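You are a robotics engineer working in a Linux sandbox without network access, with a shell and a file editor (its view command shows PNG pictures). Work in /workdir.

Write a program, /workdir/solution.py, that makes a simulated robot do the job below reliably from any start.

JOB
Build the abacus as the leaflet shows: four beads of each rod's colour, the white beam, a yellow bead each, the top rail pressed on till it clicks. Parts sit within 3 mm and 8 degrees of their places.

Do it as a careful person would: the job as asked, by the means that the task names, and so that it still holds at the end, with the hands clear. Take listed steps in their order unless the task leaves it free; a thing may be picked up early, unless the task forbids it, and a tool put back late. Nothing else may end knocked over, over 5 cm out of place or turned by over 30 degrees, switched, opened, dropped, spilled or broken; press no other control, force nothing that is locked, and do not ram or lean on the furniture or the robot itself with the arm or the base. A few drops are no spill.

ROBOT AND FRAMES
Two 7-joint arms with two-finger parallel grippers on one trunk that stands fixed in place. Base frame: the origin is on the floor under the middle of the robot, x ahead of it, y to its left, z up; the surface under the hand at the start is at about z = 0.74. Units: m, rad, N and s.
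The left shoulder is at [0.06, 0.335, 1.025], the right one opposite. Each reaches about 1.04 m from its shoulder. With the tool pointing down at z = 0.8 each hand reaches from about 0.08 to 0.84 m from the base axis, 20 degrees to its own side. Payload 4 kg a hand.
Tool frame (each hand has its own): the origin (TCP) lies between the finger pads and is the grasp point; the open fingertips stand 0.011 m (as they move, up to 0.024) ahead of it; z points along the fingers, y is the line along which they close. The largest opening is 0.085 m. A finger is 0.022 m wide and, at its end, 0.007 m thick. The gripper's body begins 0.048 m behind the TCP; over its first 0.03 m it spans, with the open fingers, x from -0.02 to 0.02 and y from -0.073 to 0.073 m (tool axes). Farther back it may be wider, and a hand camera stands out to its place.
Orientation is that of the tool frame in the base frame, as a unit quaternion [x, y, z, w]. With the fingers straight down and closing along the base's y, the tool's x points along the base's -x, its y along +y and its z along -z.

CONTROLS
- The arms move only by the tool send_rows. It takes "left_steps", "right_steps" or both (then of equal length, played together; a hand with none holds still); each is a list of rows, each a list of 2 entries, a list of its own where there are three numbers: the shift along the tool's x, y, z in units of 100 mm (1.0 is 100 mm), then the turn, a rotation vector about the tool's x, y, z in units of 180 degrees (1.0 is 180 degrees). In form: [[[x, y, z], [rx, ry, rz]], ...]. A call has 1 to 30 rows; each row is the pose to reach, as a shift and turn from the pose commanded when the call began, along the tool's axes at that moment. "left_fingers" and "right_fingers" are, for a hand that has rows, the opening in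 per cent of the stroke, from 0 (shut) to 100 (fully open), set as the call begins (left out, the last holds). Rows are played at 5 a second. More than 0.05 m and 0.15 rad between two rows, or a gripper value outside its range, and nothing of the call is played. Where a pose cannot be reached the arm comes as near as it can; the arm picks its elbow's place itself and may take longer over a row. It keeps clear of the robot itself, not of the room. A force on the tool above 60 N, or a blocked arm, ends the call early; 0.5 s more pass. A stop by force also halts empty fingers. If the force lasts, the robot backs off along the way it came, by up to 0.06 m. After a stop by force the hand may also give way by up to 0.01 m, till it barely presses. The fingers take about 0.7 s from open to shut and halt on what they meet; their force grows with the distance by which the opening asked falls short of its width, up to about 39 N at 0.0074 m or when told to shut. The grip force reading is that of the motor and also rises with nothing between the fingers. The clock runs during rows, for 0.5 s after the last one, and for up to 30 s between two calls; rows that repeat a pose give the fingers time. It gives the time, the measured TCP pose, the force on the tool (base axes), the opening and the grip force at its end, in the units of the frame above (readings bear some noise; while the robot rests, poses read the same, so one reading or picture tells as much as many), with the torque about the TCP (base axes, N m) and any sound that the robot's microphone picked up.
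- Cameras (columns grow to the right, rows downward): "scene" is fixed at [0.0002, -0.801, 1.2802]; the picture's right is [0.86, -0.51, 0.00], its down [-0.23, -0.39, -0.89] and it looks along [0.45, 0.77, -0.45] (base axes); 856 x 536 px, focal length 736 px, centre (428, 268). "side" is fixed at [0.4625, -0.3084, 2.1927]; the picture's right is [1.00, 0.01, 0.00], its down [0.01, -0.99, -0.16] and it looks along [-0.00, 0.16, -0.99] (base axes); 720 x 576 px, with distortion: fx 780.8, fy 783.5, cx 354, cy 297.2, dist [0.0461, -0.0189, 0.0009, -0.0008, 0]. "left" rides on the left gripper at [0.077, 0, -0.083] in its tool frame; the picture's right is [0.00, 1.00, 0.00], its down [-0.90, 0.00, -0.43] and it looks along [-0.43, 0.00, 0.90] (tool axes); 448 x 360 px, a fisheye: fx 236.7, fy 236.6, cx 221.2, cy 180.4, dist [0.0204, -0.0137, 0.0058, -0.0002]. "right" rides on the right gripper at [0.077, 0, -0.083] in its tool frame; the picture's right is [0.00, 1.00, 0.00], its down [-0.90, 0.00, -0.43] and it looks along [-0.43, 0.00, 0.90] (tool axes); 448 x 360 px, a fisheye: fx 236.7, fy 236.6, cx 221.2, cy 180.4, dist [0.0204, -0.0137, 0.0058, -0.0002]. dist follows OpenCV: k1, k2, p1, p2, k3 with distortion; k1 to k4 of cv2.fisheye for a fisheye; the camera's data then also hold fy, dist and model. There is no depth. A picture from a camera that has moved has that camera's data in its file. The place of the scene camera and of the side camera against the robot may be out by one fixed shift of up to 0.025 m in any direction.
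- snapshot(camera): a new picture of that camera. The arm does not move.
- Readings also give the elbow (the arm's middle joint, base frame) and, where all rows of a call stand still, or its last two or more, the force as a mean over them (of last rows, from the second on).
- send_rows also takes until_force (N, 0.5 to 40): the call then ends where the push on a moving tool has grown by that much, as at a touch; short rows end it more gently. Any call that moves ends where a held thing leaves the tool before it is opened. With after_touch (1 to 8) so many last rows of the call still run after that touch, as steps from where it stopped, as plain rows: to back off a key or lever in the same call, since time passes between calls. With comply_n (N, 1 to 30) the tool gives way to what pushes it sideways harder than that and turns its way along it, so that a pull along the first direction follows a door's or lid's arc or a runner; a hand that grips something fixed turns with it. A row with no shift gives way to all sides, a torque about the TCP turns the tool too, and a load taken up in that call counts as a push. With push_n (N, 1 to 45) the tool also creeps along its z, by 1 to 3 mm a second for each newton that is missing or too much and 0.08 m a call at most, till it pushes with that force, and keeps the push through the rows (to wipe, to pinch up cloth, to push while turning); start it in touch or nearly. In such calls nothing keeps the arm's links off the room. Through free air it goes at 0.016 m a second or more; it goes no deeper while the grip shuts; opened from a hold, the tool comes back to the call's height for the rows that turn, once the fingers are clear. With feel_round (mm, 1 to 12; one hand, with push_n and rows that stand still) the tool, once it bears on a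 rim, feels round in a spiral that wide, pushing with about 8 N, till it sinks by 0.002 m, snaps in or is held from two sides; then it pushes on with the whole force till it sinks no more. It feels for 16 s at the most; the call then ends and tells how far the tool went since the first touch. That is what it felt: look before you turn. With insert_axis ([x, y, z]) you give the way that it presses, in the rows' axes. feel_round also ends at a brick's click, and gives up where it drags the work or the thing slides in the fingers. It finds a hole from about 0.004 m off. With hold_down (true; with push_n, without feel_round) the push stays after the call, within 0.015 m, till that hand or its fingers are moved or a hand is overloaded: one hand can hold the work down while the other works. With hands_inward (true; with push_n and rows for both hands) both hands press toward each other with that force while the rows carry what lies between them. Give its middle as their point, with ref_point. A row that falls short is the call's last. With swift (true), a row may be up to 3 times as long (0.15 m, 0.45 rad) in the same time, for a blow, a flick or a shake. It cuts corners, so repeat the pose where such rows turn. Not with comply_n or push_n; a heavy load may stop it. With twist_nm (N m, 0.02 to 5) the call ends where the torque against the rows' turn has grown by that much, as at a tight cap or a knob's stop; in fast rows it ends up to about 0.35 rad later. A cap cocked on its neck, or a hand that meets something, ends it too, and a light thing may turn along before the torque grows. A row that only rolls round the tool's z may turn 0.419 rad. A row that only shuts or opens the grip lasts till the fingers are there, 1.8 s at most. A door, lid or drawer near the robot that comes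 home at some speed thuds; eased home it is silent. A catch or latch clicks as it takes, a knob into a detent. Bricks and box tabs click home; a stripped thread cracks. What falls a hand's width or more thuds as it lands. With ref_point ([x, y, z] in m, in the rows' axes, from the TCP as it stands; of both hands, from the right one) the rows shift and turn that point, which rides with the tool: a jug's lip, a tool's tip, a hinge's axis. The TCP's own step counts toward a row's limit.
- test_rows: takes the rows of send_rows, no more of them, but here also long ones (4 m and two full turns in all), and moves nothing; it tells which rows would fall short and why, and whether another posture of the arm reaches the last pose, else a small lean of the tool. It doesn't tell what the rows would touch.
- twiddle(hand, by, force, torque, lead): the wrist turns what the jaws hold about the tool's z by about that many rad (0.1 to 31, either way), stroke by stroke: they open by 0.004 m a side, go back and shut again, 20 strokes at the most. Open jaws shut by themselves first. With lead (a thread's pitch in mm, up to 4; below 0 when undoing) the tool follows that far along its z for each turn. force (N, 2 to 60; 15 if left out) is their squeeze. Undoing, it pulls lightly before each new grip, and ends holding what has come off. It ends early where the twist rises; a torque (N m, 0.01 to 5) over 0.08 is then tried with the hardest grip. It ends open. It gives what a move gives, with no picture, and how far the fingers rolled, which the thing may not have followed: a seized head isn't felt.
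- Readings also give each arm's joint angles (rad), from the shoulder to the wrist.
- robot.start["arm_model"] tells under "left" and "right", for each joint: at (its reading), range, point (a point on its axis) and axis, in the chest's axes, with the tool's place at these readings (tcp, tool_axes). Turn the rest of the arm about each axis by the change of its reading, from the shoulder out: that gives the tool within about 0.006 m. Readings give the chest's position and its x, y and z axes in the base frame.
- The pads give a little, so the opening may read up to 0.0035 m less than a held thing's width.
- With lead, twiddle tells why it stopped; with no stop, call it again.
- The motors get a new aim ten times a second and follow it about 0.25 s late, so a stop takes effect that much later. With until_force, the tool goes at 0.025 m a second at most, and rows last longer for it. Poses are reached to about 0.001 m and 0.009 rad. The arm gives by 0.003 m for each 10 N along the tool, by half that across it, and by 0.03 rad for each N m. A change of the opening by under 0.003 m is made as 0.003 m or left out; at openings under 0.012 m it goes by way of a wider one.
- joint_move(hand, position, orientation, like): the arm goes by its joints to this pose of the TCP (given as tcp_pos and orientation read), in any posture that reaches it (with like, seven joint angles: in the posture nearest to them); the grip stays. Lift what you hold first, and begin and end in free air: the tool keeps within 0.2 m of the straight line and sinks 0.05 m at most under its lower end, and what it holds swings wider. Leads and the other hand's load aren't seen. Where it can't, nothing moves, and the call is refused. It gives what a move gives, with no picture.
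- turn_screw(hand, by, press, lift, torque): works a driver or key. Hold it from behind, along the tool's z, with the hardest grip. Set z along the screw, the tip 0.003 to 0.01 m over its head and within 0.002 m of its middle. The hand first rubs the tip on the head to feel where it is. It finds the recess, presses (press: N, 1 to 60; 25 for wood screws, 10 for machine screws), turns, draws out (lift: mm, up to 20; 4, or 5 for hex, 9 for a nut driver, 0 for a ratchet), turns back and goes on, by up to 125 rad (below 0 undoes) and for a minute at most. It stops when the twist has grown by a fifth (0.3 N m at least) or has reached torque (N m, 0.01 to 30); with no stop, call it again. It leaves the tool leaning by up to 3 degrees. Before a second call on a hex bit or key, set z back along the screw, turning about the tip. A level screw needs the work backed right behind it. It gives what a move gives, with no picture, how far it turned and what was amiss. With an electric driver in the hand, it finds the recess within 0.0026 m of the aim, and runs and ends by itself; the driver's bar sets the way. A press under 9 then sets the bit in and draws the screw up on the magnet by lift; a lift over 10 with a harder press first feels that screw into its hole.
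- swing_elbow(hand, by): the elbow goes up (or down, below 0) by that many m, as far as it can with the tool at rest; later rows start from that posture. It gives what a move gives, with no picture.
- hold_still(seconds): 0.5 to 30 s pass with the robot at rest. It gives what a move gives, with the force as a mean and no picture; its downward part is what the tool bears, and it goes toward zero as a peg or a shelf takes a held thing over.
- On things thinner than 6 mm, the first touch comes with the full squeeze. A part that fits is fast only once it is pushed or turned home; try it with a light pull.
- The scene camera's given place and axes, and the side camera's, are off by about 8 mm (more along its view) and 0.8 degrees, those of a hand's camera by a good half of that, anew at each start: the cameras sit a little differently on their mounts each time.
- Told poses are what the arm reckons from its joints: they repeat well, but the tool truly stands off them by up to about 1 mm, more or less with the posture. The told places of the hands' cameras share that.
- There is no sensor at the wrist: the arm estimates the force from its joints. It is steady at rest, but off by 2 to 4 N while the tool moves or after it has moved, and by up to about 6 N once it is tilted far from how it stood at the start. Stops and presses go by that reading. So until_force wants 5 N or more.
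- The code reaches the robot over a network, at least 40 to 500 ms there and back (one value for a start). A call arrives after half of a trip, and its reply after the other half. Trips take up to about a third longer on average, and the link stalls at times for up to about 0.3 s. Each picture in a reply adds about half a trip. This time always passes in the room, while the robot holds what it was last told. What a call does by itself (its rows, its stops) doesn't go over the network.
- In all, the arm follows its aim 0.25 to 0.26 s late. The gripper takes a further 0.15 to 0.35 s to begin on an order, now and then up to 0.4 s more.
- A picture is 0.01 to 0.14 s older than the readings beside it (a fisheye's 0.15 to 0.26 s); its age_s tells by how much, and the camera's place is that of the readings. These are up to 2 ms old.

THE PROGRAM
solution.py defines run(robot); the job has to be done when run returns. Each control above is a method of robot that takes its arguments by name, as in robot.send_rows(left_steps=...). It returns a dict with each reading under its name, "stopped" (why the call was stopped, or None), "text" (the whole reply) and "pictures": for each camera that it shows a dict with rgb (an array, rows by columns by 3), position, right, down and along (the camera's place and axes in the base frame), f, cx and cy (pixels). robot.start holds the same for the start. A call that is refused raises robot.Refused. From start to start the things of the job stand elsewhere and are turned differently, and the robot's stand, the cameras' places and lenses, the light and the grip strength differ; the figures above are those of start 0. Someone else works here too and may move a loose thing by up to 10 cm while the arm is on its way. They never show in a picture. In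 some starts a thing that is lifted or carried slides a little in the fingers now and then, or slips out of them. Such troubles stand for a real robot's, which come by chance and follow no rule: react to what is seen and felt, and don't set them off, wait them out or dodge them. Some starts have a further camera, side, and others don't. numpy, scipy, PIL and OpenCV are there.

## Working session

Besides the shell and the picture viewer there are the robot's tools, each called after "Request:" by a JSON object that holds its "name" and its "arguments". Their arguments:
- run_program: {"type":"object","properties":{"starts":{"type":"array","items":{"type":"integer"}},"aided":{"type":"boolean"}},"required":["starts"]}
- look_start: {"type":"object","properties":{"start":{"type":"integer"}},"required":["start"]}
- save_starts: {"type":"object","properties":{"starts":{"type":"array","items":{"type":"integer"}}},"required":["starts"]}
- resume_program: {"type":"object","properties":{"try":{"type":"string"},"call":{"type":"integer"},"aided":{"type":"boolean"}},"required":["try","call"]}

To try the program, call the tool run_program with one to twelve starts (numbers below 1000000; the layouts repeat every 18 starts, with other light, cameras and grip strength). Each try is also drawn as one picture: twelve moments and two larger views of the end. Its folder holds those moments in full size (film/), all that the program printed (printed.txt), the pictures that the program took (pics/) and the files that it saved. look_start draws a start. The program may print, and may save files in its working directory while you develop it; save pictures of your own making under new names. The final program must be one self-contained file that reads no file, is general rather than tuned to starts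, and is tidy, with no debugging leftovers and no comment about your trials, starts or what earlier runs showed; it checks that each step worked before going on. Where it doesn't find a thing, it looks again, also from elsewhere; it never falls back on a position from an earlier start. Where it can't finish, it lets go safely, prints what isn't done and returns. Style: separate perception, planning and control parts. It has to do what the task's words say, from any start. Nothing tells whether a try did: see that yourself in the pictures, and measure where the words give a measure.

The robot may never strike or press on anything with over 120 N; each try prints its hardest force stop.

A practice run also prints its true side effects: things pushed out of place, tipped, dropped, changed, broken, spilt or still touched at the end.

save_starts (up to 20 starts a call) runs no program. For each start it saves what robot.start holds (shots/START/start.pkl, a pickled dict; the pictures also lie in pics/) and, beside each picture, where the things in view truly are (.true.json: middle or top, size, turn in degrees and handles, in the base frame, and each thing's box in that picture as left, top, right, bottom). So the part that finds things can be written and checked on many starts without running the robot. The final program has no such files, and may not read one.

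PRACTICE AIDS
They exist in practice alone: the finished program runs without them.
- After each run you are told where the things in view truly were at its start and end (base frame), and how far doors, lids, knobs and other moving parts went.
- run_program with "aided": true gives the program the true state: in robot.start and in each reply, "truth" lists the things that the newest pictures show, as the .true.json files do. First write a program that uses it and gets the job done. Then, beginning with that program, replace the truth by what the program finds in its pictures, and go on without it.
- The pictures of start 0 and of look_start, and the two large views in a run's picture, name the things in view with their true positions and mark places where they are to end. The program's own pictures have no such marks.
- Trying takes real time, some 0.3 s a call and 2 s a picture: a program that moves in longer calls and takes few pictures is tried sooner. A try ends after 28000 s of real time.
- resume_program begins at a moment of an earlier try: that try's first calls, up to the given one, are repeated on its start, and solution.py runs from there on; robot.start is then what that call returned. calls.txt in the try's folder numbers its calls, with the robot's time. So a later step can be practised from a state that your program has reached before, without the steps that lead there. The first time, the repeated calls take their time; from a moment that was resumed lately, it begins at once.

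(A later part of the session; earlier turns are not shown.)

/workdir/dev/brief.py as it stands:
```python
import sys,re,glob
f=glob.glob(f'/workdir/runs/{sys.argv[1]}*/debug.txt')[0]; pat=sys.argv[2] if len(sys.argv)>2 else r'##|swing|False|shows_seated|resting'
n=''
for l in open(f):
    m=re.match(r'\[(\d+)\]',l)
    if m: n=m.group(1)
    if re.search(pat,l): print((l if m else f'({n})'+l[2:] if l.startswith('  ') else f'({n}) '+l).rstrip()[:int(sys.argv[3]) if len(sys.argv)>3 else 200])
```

Request:
{"name": "run_program", "arguments": {"starts": [66,67,68,69,70,71,72,73,74,75,76,77]}}

```text
start 66: the program ran to its end; ended at 767 s after 334 calls; force stops 0; side effects: none; picture: runs/029_start66/film.png
truly, at the start (base frame, m): abacus base middle [0.53, -0.077, 0.824], turned 165.0 degrees; red bead middle [0.756, 0.321, 0.757], turned -35.0 degrees; red bead middle [0.635, 0.341, 0.757], turned 56.0 degrees; red bead middle [0.587, 0.14, 0.757], turned -64.0 degrees; red bead middle [0.585, -0.222, 0.757], turned -90.0 degrees; yellow bead middle [0.571, 0.265, 0.757], turned -11.0 degrees; blue bead middle [0.696, 0.174, 0.757], turned 16.0 degrees; blue bead middle [0.648, 0.104, 0.752], turned 90.0 degrees; blue bead middle [0.502, 0.351, 0.757], turned 0.0 degrees; blue bead middle [0.506, -0.265, 0.757], turned -136.0 degrees; yellow bead middle [0.384, 0.156, 0.749], turned -109.0 degrees; green bead middle [0.582, -0.295, 0.757], turned -90.0 degrees; green bead middle [0.481, 0.146, 0.757], turned 176.0 degrees; green bead middle [0.604, -0.447, 0.749], turned 20.0 degrees; green bead middle [0.331, -0.241, 0.749], turned 161.0 degrees; yellow bead middle [0.419, -0.227, 0.749], turned 76.0 degrees
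truly, at the end (base frame, m): abacus base middle [0.53, -0.077, 0.824], turned 165.0 degrees; red bead middle [0.573, -0.089, 0.829], turned -39.0 degrees; red bead middle [0.573, -0.089, 0.793], turned 39.0 degrees; red bead middle [0.573, -0.089, 0.811], turned -68.0 degrees; red bead middle [0.573, -0.089, 0.775], turned 136.0 degrees; yellow bead middle [0.53, -0.076, 0.875], turned -25.0 degrees; blue bead middle [0.53, -0.077, 0.811], turned 19.0 degrees; blue bead middle [0.53, -0.077, 0.829], turned -16.0 degrees; blue bead middle [0.53, -0.077, 0.793], turned -16.0 degrees; blue bead middle [0.529, -0.077, 0.775], turned -151.0 degrees; yellow bead middle [0.486, -0.065, 0.875], turned -109.0 degrees; green bead middle [0.487, -0.065, 0.775], turned -90.0 degrees; green bead middle [0.486, -0.065, 0.793], turned 155.0 degrees; green bead middle [0.486, -0.064, 0.811], turned 99.0 degrees; green bead middle [0.486, -0.065, 0.829], turned 142.0 degrees; yellow bead middle [0.573, -0.088, 0.875], turned 76.0 degrees
red bead 1: it does not show between the fingers.
The abacus is built.

start 67: the program ran to its end; ended at 747 s after 338 calls; force stops 0; side effects: none; picture: runs/029_start67/film.png
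truly, at the start (base frame, m): abacus base middle [0.652, 0.079, 0.824], turned 69.0 degrees; red bead middle [0.602, 0.322, 0.757], turned 71.0 degrees; red bead middle [0.627, 0.391, 0.757], turned -21.0 degrees; red bead middle [0.741, 0.337, 0.757], turned -170.0 degrees; red bead middle [0.585, -0.122, 0.757], turned -90.0 degrees; yellow bead middle [0.622, 0.458, 0.757], turned -179.0 degrees; blue bead middle [0.745, 0.417, 0.757], turned -149.0 degrees; blue bead middle [0.736, 0.23, 0.757], turned -161.0 degrees; blue bead middle [0.365, 0.348, 0.749], turned -15.0 degrees; blue bead middle [0.344, -0.173, 0.749], turned 158.0 degrees; yellow bead middle [0.499, 0.254, 0.757], turned 10.0 degrees; green bead middle [0.582, -0.195, 0.757], turned -90.0 degrees; green bead middle [0.419, 0.264, 0.749], turned 129.0 degrees; green bead middle [0.584, -0.282, 0.757], turned -90.0 degrees; green bead middle [0.46, -0.118, 0.753], turned 41.0 degrees; yellow bead middle [0.487, -0.294, 0.757], turned 158.0 degrees
truly, at the end (base frame, m): abacus base middle [0.652, 0.079, 0.824], turned 69.0 degrees; red bead middle [0.636, 0.037, 0.775], turned 47.0 degrees; red bead middle [0.636, 0.037, 0.811], turned -49.0 degrees; red bead middle [0.636, 0.038, 0.793], turned 176.0 degrees; red bead middle [0.636, 0.037, 0.829], turned -16.0 degrees; yellow bead middle [0.652, 0.08, 0.875], turned 145.0 degrees; blue bead middle [0.652, 0.079, 0.775], turned 116.0 degrees; blue bead middle [0.652, 0.08, 0.793], turned -179.0 degrees; blue bead middle [0.652, 0.079, 0.829], turned 64.0 degrees; blue bead middle [0.652, 0.079, 0.811], turned 163.0 degrees; yellow bead middle [0.636, 0.037, 0.875], turned -86.0 degrees; green bead middle [0.667, 0.121, 0.811], turned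 38.0 degrees; green bead middle [0.668, 0.122, 0.775], turned 123.0 degrees; green bead middle [0.668, 0.121, 0.829], turned -29.0 degrees; green bead middle [0.668, 0.121, 0.793], turned -74.0 degrees; yellow bead middle [0.668, 0.122, 0.875], turned -122.0 degrees
yellow bead on the green rod: it slipped out of the right hand.
The abacus is built.

start 68: the program ran to its end; ended at 777 s after 333 calls; force stops 0; side effects: none; picture: runs/029_start68/film.png
truly, at the start (base frame, m): abacus base middle [0.595, -0.027, 0.824], turned -24.0 degrees; red bead middle [0.778, 0.136, 0.757], turned 148.0 degrees; red bead middle [0.638, 0.343, 0.757], turned 160.0 degrees; red bead middle [0.723, 0.374, 0.753], turned -128.0 degrees; red bead middle [0.65, -0.166, 0.753], turned -149.0 degrees; yellow bead middle [0.761, 0.294, 0.757], turned -74.0 degrees; blue bead middle [0.695, 0.155, 0.757], turned -6.0 degrees; blue bead middle [0.6, 0.095, 0.749], turned -4.0 degrees; blue bead middle [0.432, 0.128, 0.749], turned -41.0 degrees; blue bead middle [0.374, -0.352, 0.749], turned 49.0 degrees; yellow bead middle [0.475, 0.211, 0.749], turned 65.0 degrees; green bead middle [0.632, -0.314, 0.757], turned -21.0 degrees; green bead middle [0.544, 0.336, 0.757], turned -55.0 degrees; green bead middle [0.632, -0.422, 0.757], turned 135.0 degrees; green bead middle [0.467, -0.287, 0.749], turned 105.0 degrees; yellow bead middle [0.572, -0.316, 0.757], turned -5.0 degrees
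truly, at the end (base frame, m): abacus base middle [0.595, -0.027, 0.824], turned -24.0 degrees; red bead middle [0.554, -0.009, 0.793], turned 152.0 degrees; red bead middle [0.554, -0.009, 0.775], turned -168.0 degrees; red bead middle [0.554, -0.009, 0.811], turned 114.0 degrees; red bead middle [0.554, -0.008, 0.829], turned 11.0 degrees; yellow bead middle [0.637, -0.045, 0.875], turned -98.0 degrees; blue bead middle [0.595, -0.027, 0.793], turned -2.0 degrees; blue bead middle [0.595, -0.027, 0.811], turned -123.0 degrees; blue bead middle [0.595, -0.027, 0.775], turned -29.0 degrees; blue bead middle [0.595, -0.027, 0.829], turned 29.0 degrees; yellow bead middle [0.554, -0.008, 0.875], turned 42.0 degrees; green bead middle [0.636, -0.045, 0.793], turned -16.0 degrees; green bead middle [0.637, -0.045, 0.829], turned -74.0 degrees; green bead middle [0.636, -0.045, 0.775], turned 144.0 degrees; green bead middle [0.637, -0.045, 0.811], turned 112.0 degrees; yellow bead middle [0.596, -0.027, 0.875], turned -30.0 degrees
The abacus is built.

start 69: the program ran to its end; ended at 728 s after 322 calls; force stops 0; side effects: none; picture: runs/029_start69/film.png
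truly, at the start (base frame, m): abacus base middle [0.54, 0.071, 0.824], turned 54.0 degrees; red bead middle [0.762, 0.445, 0.757], turned 132.0 degrees; red bead middle [0.611, 0.419, 0.757], turned 164.0 degrees; red bead middle [0.614, 0.223, 0.757], turned 54.0 degrees; red bead middle [0.712, -0.126, 0.757], turned 178.0 degrees; yellow bead middle [0.67, 0.445, 0.757], turned 30.0 degrees; blue bead middle [0.681, 0.321, 0.757], turned -22.0 degrees; blue bead middle [0.605, 0.345, 0.757], turned -90.0 degrees; blue bead middle [0.403, 0.347, 0.749], turned -152.0 degrees; blue bead middle [0.408, -0.122, 0.749], turned -57.0 degrees; yellow bead middle [0.539, 0.493, 0.749], turned 180.0 degrees; green bead middle [0.791, -0.199, 0.749], turned -22.0 degrees; green bead middle [0.316, 0.379, 0.749], turned 69.0 degrees; green bead middle [0.598, -0.337, 0.752], turned 85.0 degrees; green bead middle [0.513, -0.196, 0.757], turned -102.0 degrees; yellow bead middle [0.495, -0.289, 0.757], turned -40.0 degrees
truly, at the end (base frame, m): abacus base middle [0.54, 0.071, 0.824], turned 54.0 degrees; red bead middle [0.514, 0.034, 0.829], turned 122.0 degrees; red bead middle [0.514, 0.034, 0.793], turned -164.0 degrees; red bead middle [0.514, 0.034, 0.811], turned 59.0 degrees; red bead middle [0.513, 0.034, 0.775], turned -99.0 degrees; yellow bead middle [0.54, 0.07, 0.875], turned 69.0 degrees; blue bead middle [0.541, 0.071, 0.793], turned -29.0 degrees; blue bead middle [0.54, 0.07, 0.775], turned -97.0 degrees; blue bead middle [0.541, 0.07, 0.829], turned -116.0 degrees; blue bead middle [0.54, 0.071, 0.811], turned 1.0 degrees; yellow bead middle [0.566, 0.107, 0.875], turned 129.0 degrees; green bead middle [0.567, 0.107, 0.829], turned 32.0 degrees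; green bead middle [0.567, 0.107, 0.811], turned 122.0 degrees; green bead middle [0.567, 0.107, 0.793], turned -159.0 degrees; green bead middle [0.567, 0.107, 0.775], turned -38.0 degrees; yellow bead middle [0.514, 0.035, 0.875], turned -31.0 degrees
The abacus is built.

start 70: the program ran to its end; ended at 856 s after 353 calls; force stops 0; side effects: none; picture: runs/029_start70/film.png
truly, at the start (base frame, m): abacus base middle [0.546, -0.101, 0.824], turned 31.0 degrees; red bead middle [0.72, 0.324, 0.753], turned -77.0 degrees; red bead middle [0.588, 0.287, 0.757], turned -141.0 degrees; red bead middle [0.573, 0.053, 0.752], turned -84.0 degrees; red bead middle [0.6, -0.268, 0.757], turned 24.0 degrees; yellow bead middle [0.654, 0.281, 0.757], turned 114.0 degrees; blue bead middle [0.705, 0.211, 0.757], turned -29.0 degrees; blue bead middle [0.767, 0.219, 0.757], turned -14.0 degrees; blue bead middle [0.355, 0.301, 0.749], turned 116.0 degrees; blue bead middle [0.533, -0.262, 0.757], turned 13.0 degrees; yellow bead middle [0.541, 0.162, 0.757], turned -48.0 degrees; green bead middle [0.725, -0.406, 0.757], turned -26.0 degrees; green bead middle [0.381, 0.195, 0.749], turned 55.0 degrees; green bead middle [0.584, -0.431, 0.757], turned -90.0 degrees; green bead middle [0.354, -0.344, 0.749], turned -124.0 degrees; yellow bead middle [0.505, -0.473, 0.757], turned -102.0 degrees
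truly, at the end (base frame, m): abacus base middle [0.546, -0.101, 0.824], turned 30.0 degrees; red bead middle [0.507, -0.124, 0.829], turned -160.0 degrees; red bead middle [0.507, -0.124, 0.793], turned -129.0 degrees; red bead middle [0.507, -0.124, 0.811], turned -125.0 degrees; red bead middle [0.507, -0.124, 0.775], turned 55.0 degrees; yellow bead middle [0.546, -0.1, 0.875], turned 129.0 degrees; blue bead middle [0.546, -0.1, 0.793], turned -14.0 degrees; blue bead middle [0.546, -0.101, 0.811], turned -35.0 degrees; blue bead middle [0.546, -0.101, 0.829], turned -23.0 degrees; blue bead middle [0.545, -0.101, 0.775], turned 40.0 degrees; yellow bead middle [0.585, -0.078, 0.875], turned -47.0 degrees; green bead middle [0.585, -0.078, 0.775], turned 17.0 degrees; green bead middle [0.585, -0.078, 0.811], turned 66.0 degrees; green bead middle [0.585, -0.078, 0.793], turned -88.0 degrees; green bead middle [0.585, -0.078, 0.829], turned -113.0 degrees; yellow bead middle [0.507, -0.124, 0.875], turned -102.0 degrees
white beam: it slipped out of the right hand.
The abacus is built.

start 71: the program ran to its end; ended at 799 s after 344 calls; force stops 0; side effects: none; picture: runs/029_start71/film.png
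truly, at the start (base frame, m): abacus base middle [0.585, 0.027, 0.824], turned -5.0 degrees; red bead middle [0.563, 0.354, 0.757], turned 156.0 degrees; red bead middle [0.635, 0.362, 0.757], turned -42.0 degrees; red bead middle [0.59, 0.2, 0.757], turned -86.0 degrees; red bead middle [0.602, -0.158, 0.757], turned 116.0 degrees; yellow bead middle [0.741, 0.404, 0.757], turned 29.0 degrees; blue bead middle [0.642, 0.274, 0.757], turned 177.0 degrees; blue bead middle [0.575, 0.278, 0.757], turned -3.0 degrees; blue bead middle [0.369, 0.324, 0.749], turned -157.0 degrees; blue bead middle [0.485, -0.225, 0.757], turned -67.0 degrees; yellow bead middle [0.428, 0.298, 0.749], turned 25.0 degrees; green bead middle [0.587, -0.229, 0.757], turned -10.0 degrees; green bead middle [0.406, 0.188, 0.749], turned 77.0 degrees; green bead middle [0.584, -0.348, 0.757], turned -22.0 degrees; green bead middle [0.511, -0.167, 0.757], turned -90.0 degrees; yellow bead middle [0.374, -0.186, 0.749], turned -155.0 degrees
truly, at the end (base frame, m): abacus base middle [0.585, 0.027, 0.824], turned -5.0 degrees; red bead middle [0.541, 0.03, 0.793], turned 153.0 degrees; red bead middle [0.541, 0.031, 0.811], turned -46.0 degrees; red bead middle [0.54, 0.031, 0.829], turned -87.0 degrees; red bead middle [0.54, 0.03, 0.775], turned 96.0 degrees; yellow bead middle [0.54, 0.031, 0.875], turned 20.0 degrees; blue bead middle [0.585, 0.027, 0.775], turned -179.0 degrees; blue bead middle [0.585, 0.027, 0.793], turned -12.0 degrees; blue bead middle [0.585, 0.026, 0.829], turned -130.0 degrees; blue bead middle [0.585, 0.027, 0.811], turned -90.0 degrees; yellow bead middle [0.585, 0.027, 0.875], turned 20.0 degrees; green bead middle [0.63, 0.023, 0.811], turned -13.0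 degrees; green bead middle [0.63, 0.023, 0.775], turned 74.0 degrees; green bead middle [0.63, 0.023, 0.793], turned -28.0 degrees; green bead middle [0.63, 0.023, 0.829], turned -91.0 degrees; yellow bead middle [0.63, 0.023, 0.875], turned -25.0 degrees
A viewpoint is left out: stopped in row 5 (left hand): the arm was blocked (hand on the other arm); the commanded pose is now the measured one.
yellow bead on the green rod: it does not show between the fingers.
The abacus is built.

start 72: the program ran to its end; ended at 696 s after 328 calls; force stops 0; side effects: none; picture: runs/029_start72/film.png
truly, at the start (base frame, m): abacus base middle [0.559, -0.051, 0.824], turned 140.0 degrees; red bead middle [0.713, 0.164, 0.757], turned -18.0 degrees; red bead middle [0.755, 0.323, 0.757], turned 122.0 degrees; red bead middle [0.645, 0.195, 0.757], turned 174.0 degrees; red bead middle [0.57, -0.189, 0.757], turned 75.0 degrees; yellow bead middle [0.648, 0.357, 0.757], turned -90.0 degrees; blue bead middle [0.659, 0.262, 0.757], turned -15.0 degrees; blue bead middle [0.576, 0.164, 0.757], turned -146.0 degrees; blue bead middle [0.316, 0.163, 0.749], turned -53.0 degrees; blue bead middle [0.486, -0.188, 0.757], turned 1.0 degrees; yellow bead middle [0.546, 0.317, 0.757], turned -90.0 degrees; green bead middle [0.582, -0.295, 0.757], turned -90.0 degrees; green bead middle [0.51, 0.185, 0.757], turned 14.0 degrees; green bead middle [0.584, -0.432, 0.754], turned -100.0 degrees; green bead middle [0.373, -0.267, 0.749], turned -116.0 degrees; yellow bead middle [0.309, -0.236, 0.749], turned -106.0 degrees
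truly, at the end (base frame, m): abacus base middle [0.559, -0.051, 0.824], turned 140.0 degrees; red bead middle [0.594, -0.08, 0.811], turned -18.0 degrees; red bead middle [0.594, -0.081, 0.793], turned 85.0 degrees; red bead middle [0.594, -0.081, 0.829], turned 177.0 degrees; red bead middle [0.594, -0.08, 0.775], turned 38.0 degrees; yellow bead middle [0.559, -0.051, 0.875], turned -85.0 degrees; blue bead middle [0.559, -0.052, 0.793], turned -67.0 degrees; blue bead middle [0.559, -0.051, 0.811], turned -138.0 degrees; blue bead middle [0.559, -0.051, 0.829], turned -94.0 degrees; blue bead middle [0.559, -0.052, 0.775], turned -41.0 degrees; yellow bead middle [0.594, -0.08, 0.875], turned -130.0 degrees; green bead middle [0.525, -0.022, 0.793], turned -114.0 degrees; green bead middle [0.525, -0.022, 0.775], turned -24.0 degrees; green bead middle [0.525, -0.022, 0.829], turned -33.0 degrees; green bead middle [0.525, -0.022, 0.811], turned -133.0 degrees; yellow bead middle [0.524, -0.022, 0.875], turned -105.0 degrees
The abacus is built.

start 73: the program ran to its end; ended at 862 s after 375 calls; force stops 0; side effects: none; picture: runs/029_start73/film.png
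truly, at the start (base frame, m): abacus base middle [0.57, -0.036, 0.824], turned -148.0 degrees; red bead middle [0.674, 0.157, 0.757], turned 1.0 degrees; red bead middle [0.805, 0.219, 0.757], turned 81.0 degrees; red bead middle [0.811, 0.289, 0.757], turned 55.0 degrees; red bead middle [0.615, -0.186, 0.757], turned 90.0 degrees; yellow bead middle [0.786, 0.374, 0.753], turned -12.0 degrees; blue bead middle [0.628, 0.258, 0.757], turned 162.0 degrees; blue bead middle [0.788, 0.12, 0.757], turned -77.0 degrees; blue bead middle [0.417, 0.207, 0.749], turned 100.0 degrees; blue bead middle [0.565, -0.413, 0.757], turned 140.0 degrees; yellow bead middle [0.529, 0.338, 0.757], turned 71.0 degrees; green bead middle [0.613, -0.268, 0.757], turned 145.0 degrees; green bead middle [0.531, 0.164, 0.757], turned 36.0 degrees; green bead middle [0.643, -0.436, 0.752], turned -123.0 degrees; green bead middle [0.482, -0.255, 0.749], turned 74.0 degrees; yellow bead middle [0.451, -0.393, 0.749], turned 42.0 degrees
truly, at the end (base frame, m): abacus base middle [0.57, -0.036, 0.824], turned -148.0 degrees; red bead middle [0.609, -0.012, 0.775], turned 34.0 degrees; red bead middle [0.609, -0.012, 0.829], turned -124.0 degrees; red bead middle [0.609, -0.012, 0.811], turned 80.0 degrees; red bead middle [0.609, -0.012, 0.793], turned 125.0 degrees; yellow bead middle [0.533, -0.059, 0.875], turned -57.0 degrees; blue bead middle [0.571, -0.035, 0.793], turned -156.0 degrees; blue bead middle [0.57, -0.036, 0.829], turned -63.0 degrees; blue bead middle [0.57, -0.035, 0.811], turned 100.0 degrees; blue bead middle [0.57, -0.035, 0.775], turned 169.0 degrees; yellow bead middle [0.571, -0.035, 0.875], turned 103.0 degrees; green bead middle [0.533, -0.06, 0.775],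 turned -176.0 degrees; green bead middle [0.533, -0.06, 0.811], turned 67.0 degrees; green bead middle [0.532, -0.06, 0.829], turned 4.0 degrees; green bead middle [0.533, -0.06, 0.793], turned 70.0 degrees; yellow bead middle [0.609, -0.012, 0.875], turned 44.0 degrees
red bead 1: it does not show between the fingers.
red bead 4: it slipped out of the left hand.
top rail: it slipped out of the right hand.
The abacus is built.

start 74: the program ran to its end; ended at 716 s after 325 calls; force stops 0; side effects: none; picture: runs/029_start74/film.png
truly, at the start (base frame, m): abacus base middle [0.608, 0.019, 0.824], turned -167.0 degrees; red bead middle [0.76, 0.27, 0.757], turned -160.0 degrees; red bead middle [0.869, 0.354, 0.757], turned -103.0 degrees; red bead middle [0.7, 0.167, 0.757], turned -139.0 degrees; red bead middle [0.697, -0.129, 0.757], turned -154.0 degrees; yellow bead middle [0.748, 0.406, 0.757], turned 145.0 degrees; blue bead middle [0.847, 0.271, 0.757], turned 47.0 degrees; blue bead middle [0.688, 0.273, 0.757], turned 150.0 degrees; blue bead middle [0.618, 0.187, 0.757], turned -18.0 degrees; blue bead middle [0.611, -0.21, 0.757], turned 170.0 degrees; yellow bead middle [0.514, 0.206, 0.749], turned -30.0 degrees; green bead middle [0.686, -0.204, 0.757], turned 67.0 degrees; green bead middle [0.546, 0.284, 0.749], turned 51.0 degrees; green bead middle [0.696, -0.359, 0.757], turned 75.0 degrees; green bead middle [0.491, -0.314, 0.749], turned 121.0 degrees; yellow bead middle [0.532, -0.191, 0.749], turned -87.0 degrees
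truly, at the end (base frame, m): abacus base middle [0.609, 0.019, 0.824], turned -167.0 degrees; red bead middle [0.652, 0.029, 0.793], turned -159.0 degrees; red bead middle [0.653, 0.03, 0.829], turned -88.0 degrees; red bead middle [0.653, 0.029, 0.775], turned -68.0 degrees; red bead middle [0.652, 0.029, 0.811], turned -149.0 degrees; yellow bead middle [0.565, 0.009, 0.875], turned 155.0 degrees; blue bead middle [0.609, 0.019, 0.829], turned 62.0 degrees; blue bead middle [0.608, 0.019, 0.775], turned -179.0 degrees; blue bead middle [0.609, 0.02, 0.793], turned -18.0 degrees; blue bead middle [0.609, 0.019, 0.811], turned -175.0 degrees; yellow bead middle [0.653, 0.029, 0.875], turned -15.0 degrees; green bead middle [0.565, 0.01, 0.829], turned 66.0 degrees; green bead middle [0.565, 0.01, 0.793], turned 66.0 degrees; green bead middle [0.564, 0.009, 0.811], turned 94.0 degrees; green bead middle [0.565, 0.01, 0.775], turned 137.0 degrees; yellow bead middle [0.609, 0.019, 0.875], turned -74.0 degrees
The abacus is built.

start 75: the program ran to its end; ended at 681 s after 326 calls; force stops 0; side effects: none; picture: runs/029_start75/film.png
truly, at the start (base frame, m): abacus base middle [0.556, -0.005, 0.824], turned -161.0 degrees; red bead middle [0.796, 0.25, 0.757], turned -112.0 degrees; red bead middle [0.768, 0.103, 0.752], turned -60.0 degrees; red bead middle [0.83, 0.317, 0.753], turned -120.0 degrees; red bead middle [0.622, -0.208, 0.757], turned -67.0 degrees; yellow bead middle [0.687, 0.132, 0.757], turned 134.0 degrees; blue bead middle [0.706, 0.243, 0.757], turned -11.0 degrees; blue bead middle [0.765, 0.182, 0.757], turned -123.0 degrees; blue bead middle [0.386, 0.203, 0.749], turned 53.0 degrees; blue bead middle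 [0.606, -0.444, 0.749], turned -70.0 degrees; yellow bead middle [0.533, 0.31, 0.757], turned -149.0 degrees; green bead middle [0.816, -0.292, 0.752], turned 100.0 degrees; green bead middle [0.554, 0.248, 0.757], turned 101.0 degrees; green bead middle [0.673, -0.263, 0.757], turned 98.0 degrees; green bead middle [0.475, -0.434, 0.749], turned 73.0 degrees; yellow bead middle [0.51, -0.239, 0.757], turned 155.0 degrees
truly, at the end (base frame, m): abacus base middle [0.556, -0.005, 0.824], turned -161.0 degrees; red bead middle [0.598, 0.009, 0.793], turned -98.0 degrees; red bead middle [0.598, 0.009, 0.811], turned 11.0 degrees; red bead middle [0.598, 0.01, 0.829], turned -101.0 degrees; red bead middle [0.598, 0.009, 0.775], turned -43.0 degrees; yellow bead middle [0.513, -0.021, 0.875], turned 138.0 degrees; blue bead middle [0.556, -0.005, 0.775], turned -1.0 degrees; blue bead middle [0.555, -0.005, 0.811], turned -122.0 degrees; blue bead middle [0.556, -0.006, 0.793], turned 56.0 degrees; blue bead middle [0.556, -0.006, 0.829], turned 43.0 degrees; yellow bead middle [0.556, -0.005, 0.875], turned -130.0 degrees; green bead middle [0.514, -0.02, 0.829], turned 101.0 degrees; green bead middle [0.514, -0.02, 0.793], turned 108.0 degrees; green bead middle [0.513, -0.02, 0.811], turned 162.0 degrees; green bead middle [0.514, -0.02, 0.775], turned 75.0 degrees; yellow bead middle [0.598, 0.009, 0.875], turned 160.0 degrees
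The abacus is built.

start 76: the program ran to its end; ended at 725 s after 317 calls; force stops 0; side effects: none; picture: runs/029_start76/film.png
truly, at the start (base frame, m): abacus base middle [0.561, -0.046, 0.824], turned -178.0 degrees; red bead middle [0.731, 0.106, 0.753], turned -109.0 degrees; red bead middle [0.792, 0.273, 0.757], turned 15.0 degrees; red bead middle [0.651, 0.273, 0.757], turned -11.0 degrees; red bead middle [0.596, -0.166, 0.753], turned -106.0 degrees; yellow bead middle [0.633, 0.334, 0.757], turned 140.0 degrees; blue bead middle [0.666, 0.12, 0.757], turned -19.0 degrees; blue bead middle [0.779, 0.377, 0.752], turned -71.0 degrees; blue bead middle [0.568, 0.312, 0.757], turned -76.0 degrees; blue bead middle [0.447, -0.193, 0.749], turned -126.0 degrees; yellow bead middle [0.401, 0.279, 0.749], turned 21.0 degrees; green bead middle [0.632, -0.295, 0.757], turned -90.0 degrees; green bead middle [0.46, 0.197, 0.749], turned 4.0 degrees; green bead middle [0.614, -0.361, 0.757], turned -54.0 degrees; green bead middle [0.376, -0.239, 0.749], turned -93.0 degrees; yellow bead middle [0.549, -0.236, 0.757], turned -44.0 degrees
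truly, at the end (base frame, m): abacus base middle [0.561, -0.046, 0.824], turned -178.0 degrees; red bead middle [0.606, -0.045, 0.811], turned -55.0 degrees; red bead middle [0.606, -0.045, 0.793], turned 25.0 degrees; red bead middle [0.606, -0.045, 0.775], turned 70.0 degrees; red bead middle [0.606, -0.045, 0.829], turned 140.0 degrees; yellow bead middle [0.562, -0.046, 0.875], turned 142.0 degrees; blue bead middle [0.561, -0.046, 0.811], turned -22.0 degrees; blue bead middle [0.561, -0.046, 0.829], turned -128.0 degrees; blue bead middle [0.562, -0.046, 0.793], turned -78.0 degrees; blue bead middle [0.561, -0.046, 0.775], turned -123.0 degrees; yellow bead middle [0.516, -0.047, 0.875], turned 23.0 degrees; green bead middle [0.516, -0.048, 0.793], turned -91.0 degrees; green bead middle [0.516, -0.048, 0.811], turned 4.0 degrees; green bead middle [0.516, -0.048, 0.775], turned -48.0 degrees; green bead middle [0.516, -0.048, 0.829], turned -94.0 degrees; yellow bead middle [0.606, -0.045, 0.875], turned -43.0 degrees
The abacus is built.

start 77: the program ran to its end; ended at 796 s after 321 calls; force stops 0; side effects: none; picture: runs/029_start77/film.png
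truly, at the start (base frame, m): abacus base middle [0.595, 0.002, 0.824], turned -162.0 degrees; red bead middle [0.733, 0.21, 0.757], turned 139.0 degrees; red bead middle [0.795, 0.355, 0.757], turned 179.0 degrees; red bead middle [0.637, 0.177, 0.757], turned 147.0 degrees; red bead middle [0.655, -0.166, 0.753], turned 171.0 degrees; yellow bead middle [0.776, 0.146, 0.757], turned 57.0 degrees; blue bead middle [0.651, 0.277, 0.757], turned -33.0 degrees; blue bead middle [0.818, 0.28, 0.757], turned 53.0 degrees; blue bead middle [0.464, 0.137, 0.749], turned -110.0 degrees; blue bead middle [0.444, -0.222, 0.749], turned -138.0 degrees; yellow bead middle [0.511, 0.327, 0.753], turned 120.0 degrees; green bead middle [0.554, -0.176, 0.757], turned 113.0 degrees; green bead middle [0.536, 0.15, 0.757], turned 154.0 degrees; green bead middle [0.622, -0.355, 0.757], turned -13.0 degrees; green bead middle [0.426, -0.367, 0.749], turned 167.0 degrees; yellow bead middle [0.485, -0.331, 0.749], turned 172.0 degrees
truly, at the end (base frame, m): abacus base middle [0.595, 0.002, 0.824], turned -161.0 degrees; red bead middle [0.638, 0.016, 0.793], turned 143.0 degrees; red bead middle [0.637, 0.016, 0.811], turned -135.0 degrees; red bead middle [0.638, 0.016, 0.775], turned -109.0 degrees; red bead middle [0.638, 0.016, 0.829], turned 100.0 degrees; yellow bead middle [0.638, 0.017, 0.875], turned 76.0 degrees; blue bead middle [0.595, 0.002, 0.793], turned -22.0 degrees; blue bead middle [0.596, 0.002, 0.829], turned 70.0 degrees; blue bead middle [0.595, 0.002, 0.811], turned -109.0 degrees; blue bead middle [0.595, 0.002, 0.775], turned -136.0 degrees; yellow bead middle [0.552, -0.012, 0.875], turned 145.0 degrees; green bead middle [0.553, -0.013, 0.793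], turned 112.0 degrees; green bead middle [0.553, -0.012, 0.811], turned 177.0 degrees; green bead middle [0.553, -0.013, 0.775], turned -3.0 degrees; green bead middle [0.553, -0.013, 0.829], turned -174.0 degrees; yellow bead middle [0.595, 0.002, 0.875], turned -169.0 degrees
The abacus is built.
```

```bash
cd /workdir && python dev/brief.py 029_start71 | cut -c1-260 | head -20; sed -n 1,70p runs/029_start71/debug.txt | cut -c1-260
```

```text
[2] swing_elbow left 0 {} t 3.2 [0.4947, 0.2246, 1.0601] q [-0.05, 0.37, -0.42, 1.4, 0.15, 1.41, 2.77] ey 0.3431 w 0.0853 F [0.7, -0.3, -0.3] []
[5] swing_elbow right 0 {} t 15.2 [0.5254, -0.1364, 1.0597] q [0.29, 0.48, -0.18, 1.19, 0.08, 1.48, 2.69] ey -0.2801 w 0.0853 F [-0.5, -1.2, -0.8] []
(64)  shows_seated 0.0s red bead 1 True 1.0
(80)  shows_seated 0.0s red bead 2 True 0.81
(95)  shows_seated 0.0s red bead 3 True 0.68
(110)  shows_seated 0.0s red bead 4 True 0.62
(127)  shows_seated 0.0s blue bead 1 True 1.0
(142)  shows_seated 0.0s blue bead 2 True 0.9
(158)  shows_seated 0.0s blue bead 3 True 1.0
(174)  shows_seated 0.0s blue bead 4 True 0.81
(189)  shows_seated 0.0s green bead 1 True 0.99
(205)  shows_seated 0.0s green bead 2 True 1.0
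(220)  shows_seated 0.0s green bead 3 True 1.0
(235)  shows_seated 0.0s green bead 4 True 1.0
(251)  shows_seated 0.0s white beam True [320.54   0.91]
(267)  shows_seated 0.0s yellow bead on the red rod True 0.71
(282)  shows_seated 0.0s yellow bead on the blue rod True 0.82
(288)  still_there 0.1s False [ 374.3 -184.   749. ] yaw -0.0 tilt 0.0 [412.59   0.03]
[298] swing_elbow left 0 {} t 702.6 [0.418, -0.2386, 0.9428] q [0.96, 1.02, -0.12, 0.54, 0.06, 1.59, -0.03] ey 0.0398 w 0.0853 F [19.1, 14.6, -5.6] []
(302) ## A viewpoint is left out: stopped in row 5 (left hand): the arm was blocked (hand on the other arm); the commanded pose is now the measured one.
[1] send_rows left 3 {} t 1.3 [0.4948, 0.2247, 1.0603] q [-0.32, 0.47, -0.9, 1.39, 0.36, 1.46, 2.58] ey 0.396 w 0.0853 F [1.0, -0.1, 0.9] []
[2] swing_elbow left 0 {} t 3.2 [0.4947, 0.2246, 1.0601] q [-0.05, 0.37, -0.42, 1.4, 0.15, 1.41, 2.77] ey 0.3431 w 0.0853 F [0.7, -0.3, -0.3] []
[3] joint_move left 0 {} t 11.8 [0.4202, 0.36, 1.06] q [-0.06, 0.13, 0.03, 1.67, -0.0, 1.34, 0.09] ey 0.3391 w 0.0853 F [-0.3, -0.1, -0.4] []
[4] send_rows right 3 {} t 13.1 [0.5253, -0.1357, 1.0607] q [0.02, 0.56, -0.7, 1.18, 0.35, 1.52, 2.49] ey -0.333 w 0.0853 F [-0.1, -1.3, -0.9] []
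[5] swing_elbow right 0 {} t 15.2 [0.5254, -0.1364, 1.0597] q [0.29, 0.48, -0.18, 1.19, 0.08, 1.48, 2.69] ey -0.2801 w 0.0853 F [-0.5, -1.2, -0.8] []
[6] joint_move right 0 {} t 23.6 [0.42, -0.3599, 1.0604] q [-0.07, 0.13, 0.02, 1.67, -0.0, 1.34, 0.09] ey -0.3391 w 0.0853 F [0.1, 0.4, -0.4] []
[7] send_rows left 3 {} t 24.9 [0.4193, 0.3297, 0.9998] q [-0.0, 0.18, -0.0, 1.82, 0.0, 1.15, 0.0] ey 0.336 w 0.0853 F [-0.1, -0.6, -0.3] []
[8] snap left
[9] send_rows left 8 {} t 27.6 [0.6006, 0.3295, 0.9806] q [-0.03, 0.36, -0.04, 1.71, 0.02, 0.68, -0.01] ey 0.3401 w 0.0853 F [0.0, 0.1, 0.0] []
[10] snap left
[11] send_rows left 15 {} t 31.7 [0.58, 0.2397, 0.9805] q [-0.05, 0.6, -0.38, 1.28, 0.21, 1.3, 1.07] ey 0.3471 w 0.0853 F [0.4, 0.5, -0.9] []
[12] snap left
[13] send_rows left 8 {} t 34.4 [0.4489, 0.0799, 1.0002] q [0.39, 0.42, -0.28, 1.49, 0.12, 1.24, 0.02] ey 0.271 w 0.0853 F [1.0, 0.4, -1.8] []
[14] snap left
[15] send_rows left 9 {} t 37.3 [0.5799, 0.1, 0.9804] q [0.34, 0.4, -0.14, 1.67, 0.16, 0.64, -0.2] ey 0.281 w 0.0853 F [-0.8, -1.0, -1.5] []
[16] snap left
[17] send_rows left 19 {} t 42.2 [0.5001, 0.2204, 0.9797] q [0.44, 0.4, 0.29, 1.58, -0.12, 1.18, -1.44] ey 0.264 w 0.0853 F [1.2, 1.2, -1.1] []
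[18] snap left
[19] send_rows left 13 {} t 46.0 [0.4199, 0.3603, 1.0591] q [0.06, 0.13, 0.17, 1.68, -0.02, 1.34, 0.12] ey 0.3321 w 0.0853 F [0.3, -0.7, -1.1] []
[20] send_rows right 3 {} t 47.3 [0.4198, -0.3298, 0.9991] q [-0.02, 0.18, -0.01, 1.82, 0.0, 1.14, 0.0] ey -0.3361 w 0.0853 F [-0.2, 0.4, 0.6] []
[21] snap right
[22] send_rows right 8 {} t 50.0 [0.6008, -0.3298, 0.9801] q [-0.0, 0.36, -0.01, 1.7, 0.01, 0.69, -0.01] ey -0.3359 w 0.0853 F [-0.9, -0.4, 0.4] []
[23] snap right
[24] send_rows right 15 {} t 54.1 [0.5796, -0.2401, 0.98] q [-0.04, 0.6, -0.38, 1.28, 0.22, 1.3, 1.06] ey -0.3449 w 0.0853 F [0.3, -0.4, -1.2] []
[25] snap right
[26] send_rows right 8 {} t 56.8 [0.4489, -0.0799, 1.0] q [0.39, 0.42, -0.28, 1.49, 0.12, 1.24, 0.02] ey -0.2709 w 0.0853 F [0.8, -0.9, -0.1] []
[27] snap right
[28] send_rows right 9 {} t 59.7 [0.58, -0.1004, 0.98] q [0.33, 0.4, -0.14, 1.68, 0.16, 0.63, -0.2] ey -0.281 w 0.0853 F [0.5, -0.8, -0.4] []
[29] snap right
[30] send_rows right 19 {} t 64.6 [0.5002, -0.2202, 0.9802] q [0.44, 0.4, 0.29, 1.58, -0.13, 1.18, -1.43] ey -0.2641 w 0.0853 F [0.7, -0.7, 0.2] []
[31] snap right
[32] send_rows right 17 {} t 74.2 [0.4598, -0.0586, 0.9412] q [0.47, 0.52, -0.19, 1.53, 0.11, 1.11, -0.08] ey -0.2408 w 0.0853 F [-0.2, -0.4, 0.1] []
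[33] snap right
[34] send_rows right 15 {} t 78.4 [0.5834, 0.0266, 0.9418] q [0.66, 0.87, 0.19, 0.85, -0.15, 1.43, -1.49] ey -0.1351 w 0.0853 F [-0.6, -0.9, -1.1] []
[35] snap right
[36] send_rows right 14 {} t 82.2 [0.5832, 0.0262, 0.9413] q [0.55, 0.88, -0.12, 0.84, 0.1, 1.44, -0.04] ey -0.1649 w 0.0853 F [0.6, 0.2, -0.1] []
[37] snap right
[38] send_rows right 14 {} t 86.1 [0.5838, 0.0266, 0.9416] q [0.44, 0.91, -0.43, 0.83, 0.34, 1.45, 1.42] ey -0.1929 w 0.0853 F [-0.8, -0.7, 0.1] []
[39] snap right
[40] send_rows right 19 {} t 91.0 [0.4199, -0.3601, 1.0605] q [-0.05, 0.13, 0.04, 1.67, -0.01, 1.34, 0.1] ey -0.3379 w 0.0853 F [-1.1, -0.8, -0.4] []
[41] send_rows left 11 {} t 94.0 [0.4539, 0.1023, 0.9415] q [0.46, 0.44, -0.09, 1.64, 0.05, 1.05, -0.03] ey 0.2549 w 0.0853 F [0.2, 1.2, 0.1] []
[42] snap left
[43] send_rows left 15 {} t 98.0 [0.5841, 0.0272, 0.9413] q [0.64, 0.8, 0.28, 1.01, -0.21, 1.36, -1.44] ey 0.153 w 0.0853 F [1.2, -0.3, 0.6] []
[44] snap left
[45] send_rows left 14 {} t 102.0 [0.5839, 0.0268, 0.9424] q [0.49, 0.79, -0.07, 1.0, 0.05, 1.35, -0.02] ey 0.1931 w 0.0853 F [-1.0, -0.3, -1.5] []
[46] snap left
[47] send_rows left 14 {} t 105.8 [0.5835, 0.0262, 0.9412] q [0.35, 0.83, -0.42, 0.99, 0.31, 1.37, 1.4] ey 0.23 w 0.0853 F [0.8, -0.2, -1.4] []
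[48] snap left
    calibrate 17.0s [(array([  4.5,   2.5, -10.2]), array([-0.07,  0.19,  0.13])), (array([-0.2, -4.3, -3.3]), array([-0.61,  0.34,  0.26]))]
    holes_show 0.0s 1 0.01
    holes_show 0.1s -1 0.20
    take_stock 45.7s 
      base [583.9  26.3 740. ] yaw -4.8 tilt 0.0
      leaflet [779.4  92.6 745.7] yaw -1.5 tilt 30.6
      wall [  0. 615.   0.] yaw 0.0 tilt 0.0
      board [603.5 279.2 739.5] yaw 4.1 tilt 0.0
      board [ 618.6 -249.8  739.6] yaw 0.1 tilt 0.0
      beam [ 654.2 -249.7  754. ] yaw -88.0 tilt 0.0
      rail [ 713.9 -199.   757. ] yaw -82.6 tilt 0.0
      red [634.4 360.5 757. ] yaw -0.0 tilt 0.0
      red [562.9 353.6 757. ] yaw -0.0 tilt 0.0
      red [589.4 199.  757. ] yaw -0.0 tilt 0.0
      red [ 601.3 -157.9  757. ] yaw -0.0 tilt 0.0
      blue [368.7 323.6 749. ] yaw -0.0 tilt 0.0
      blue [ 484.5 -224.7  757. ] yaw -0.0 tilt 0.0
      blue [641.5 273.1 757. ] yaw -0.0 tilt 0.0
      blue [574.1 277.2 757. ] yaw 0.0 tilt 0.0
      green [ 583.4 -347.5  757. ] yaw 0.0 tilt 0.0
      green [405.4 187.8 749. ] yaw 0.0 tilt 0.0
      green [ 510.8 -167.1  757. ] yaw -0.0 tilt 0.0
```

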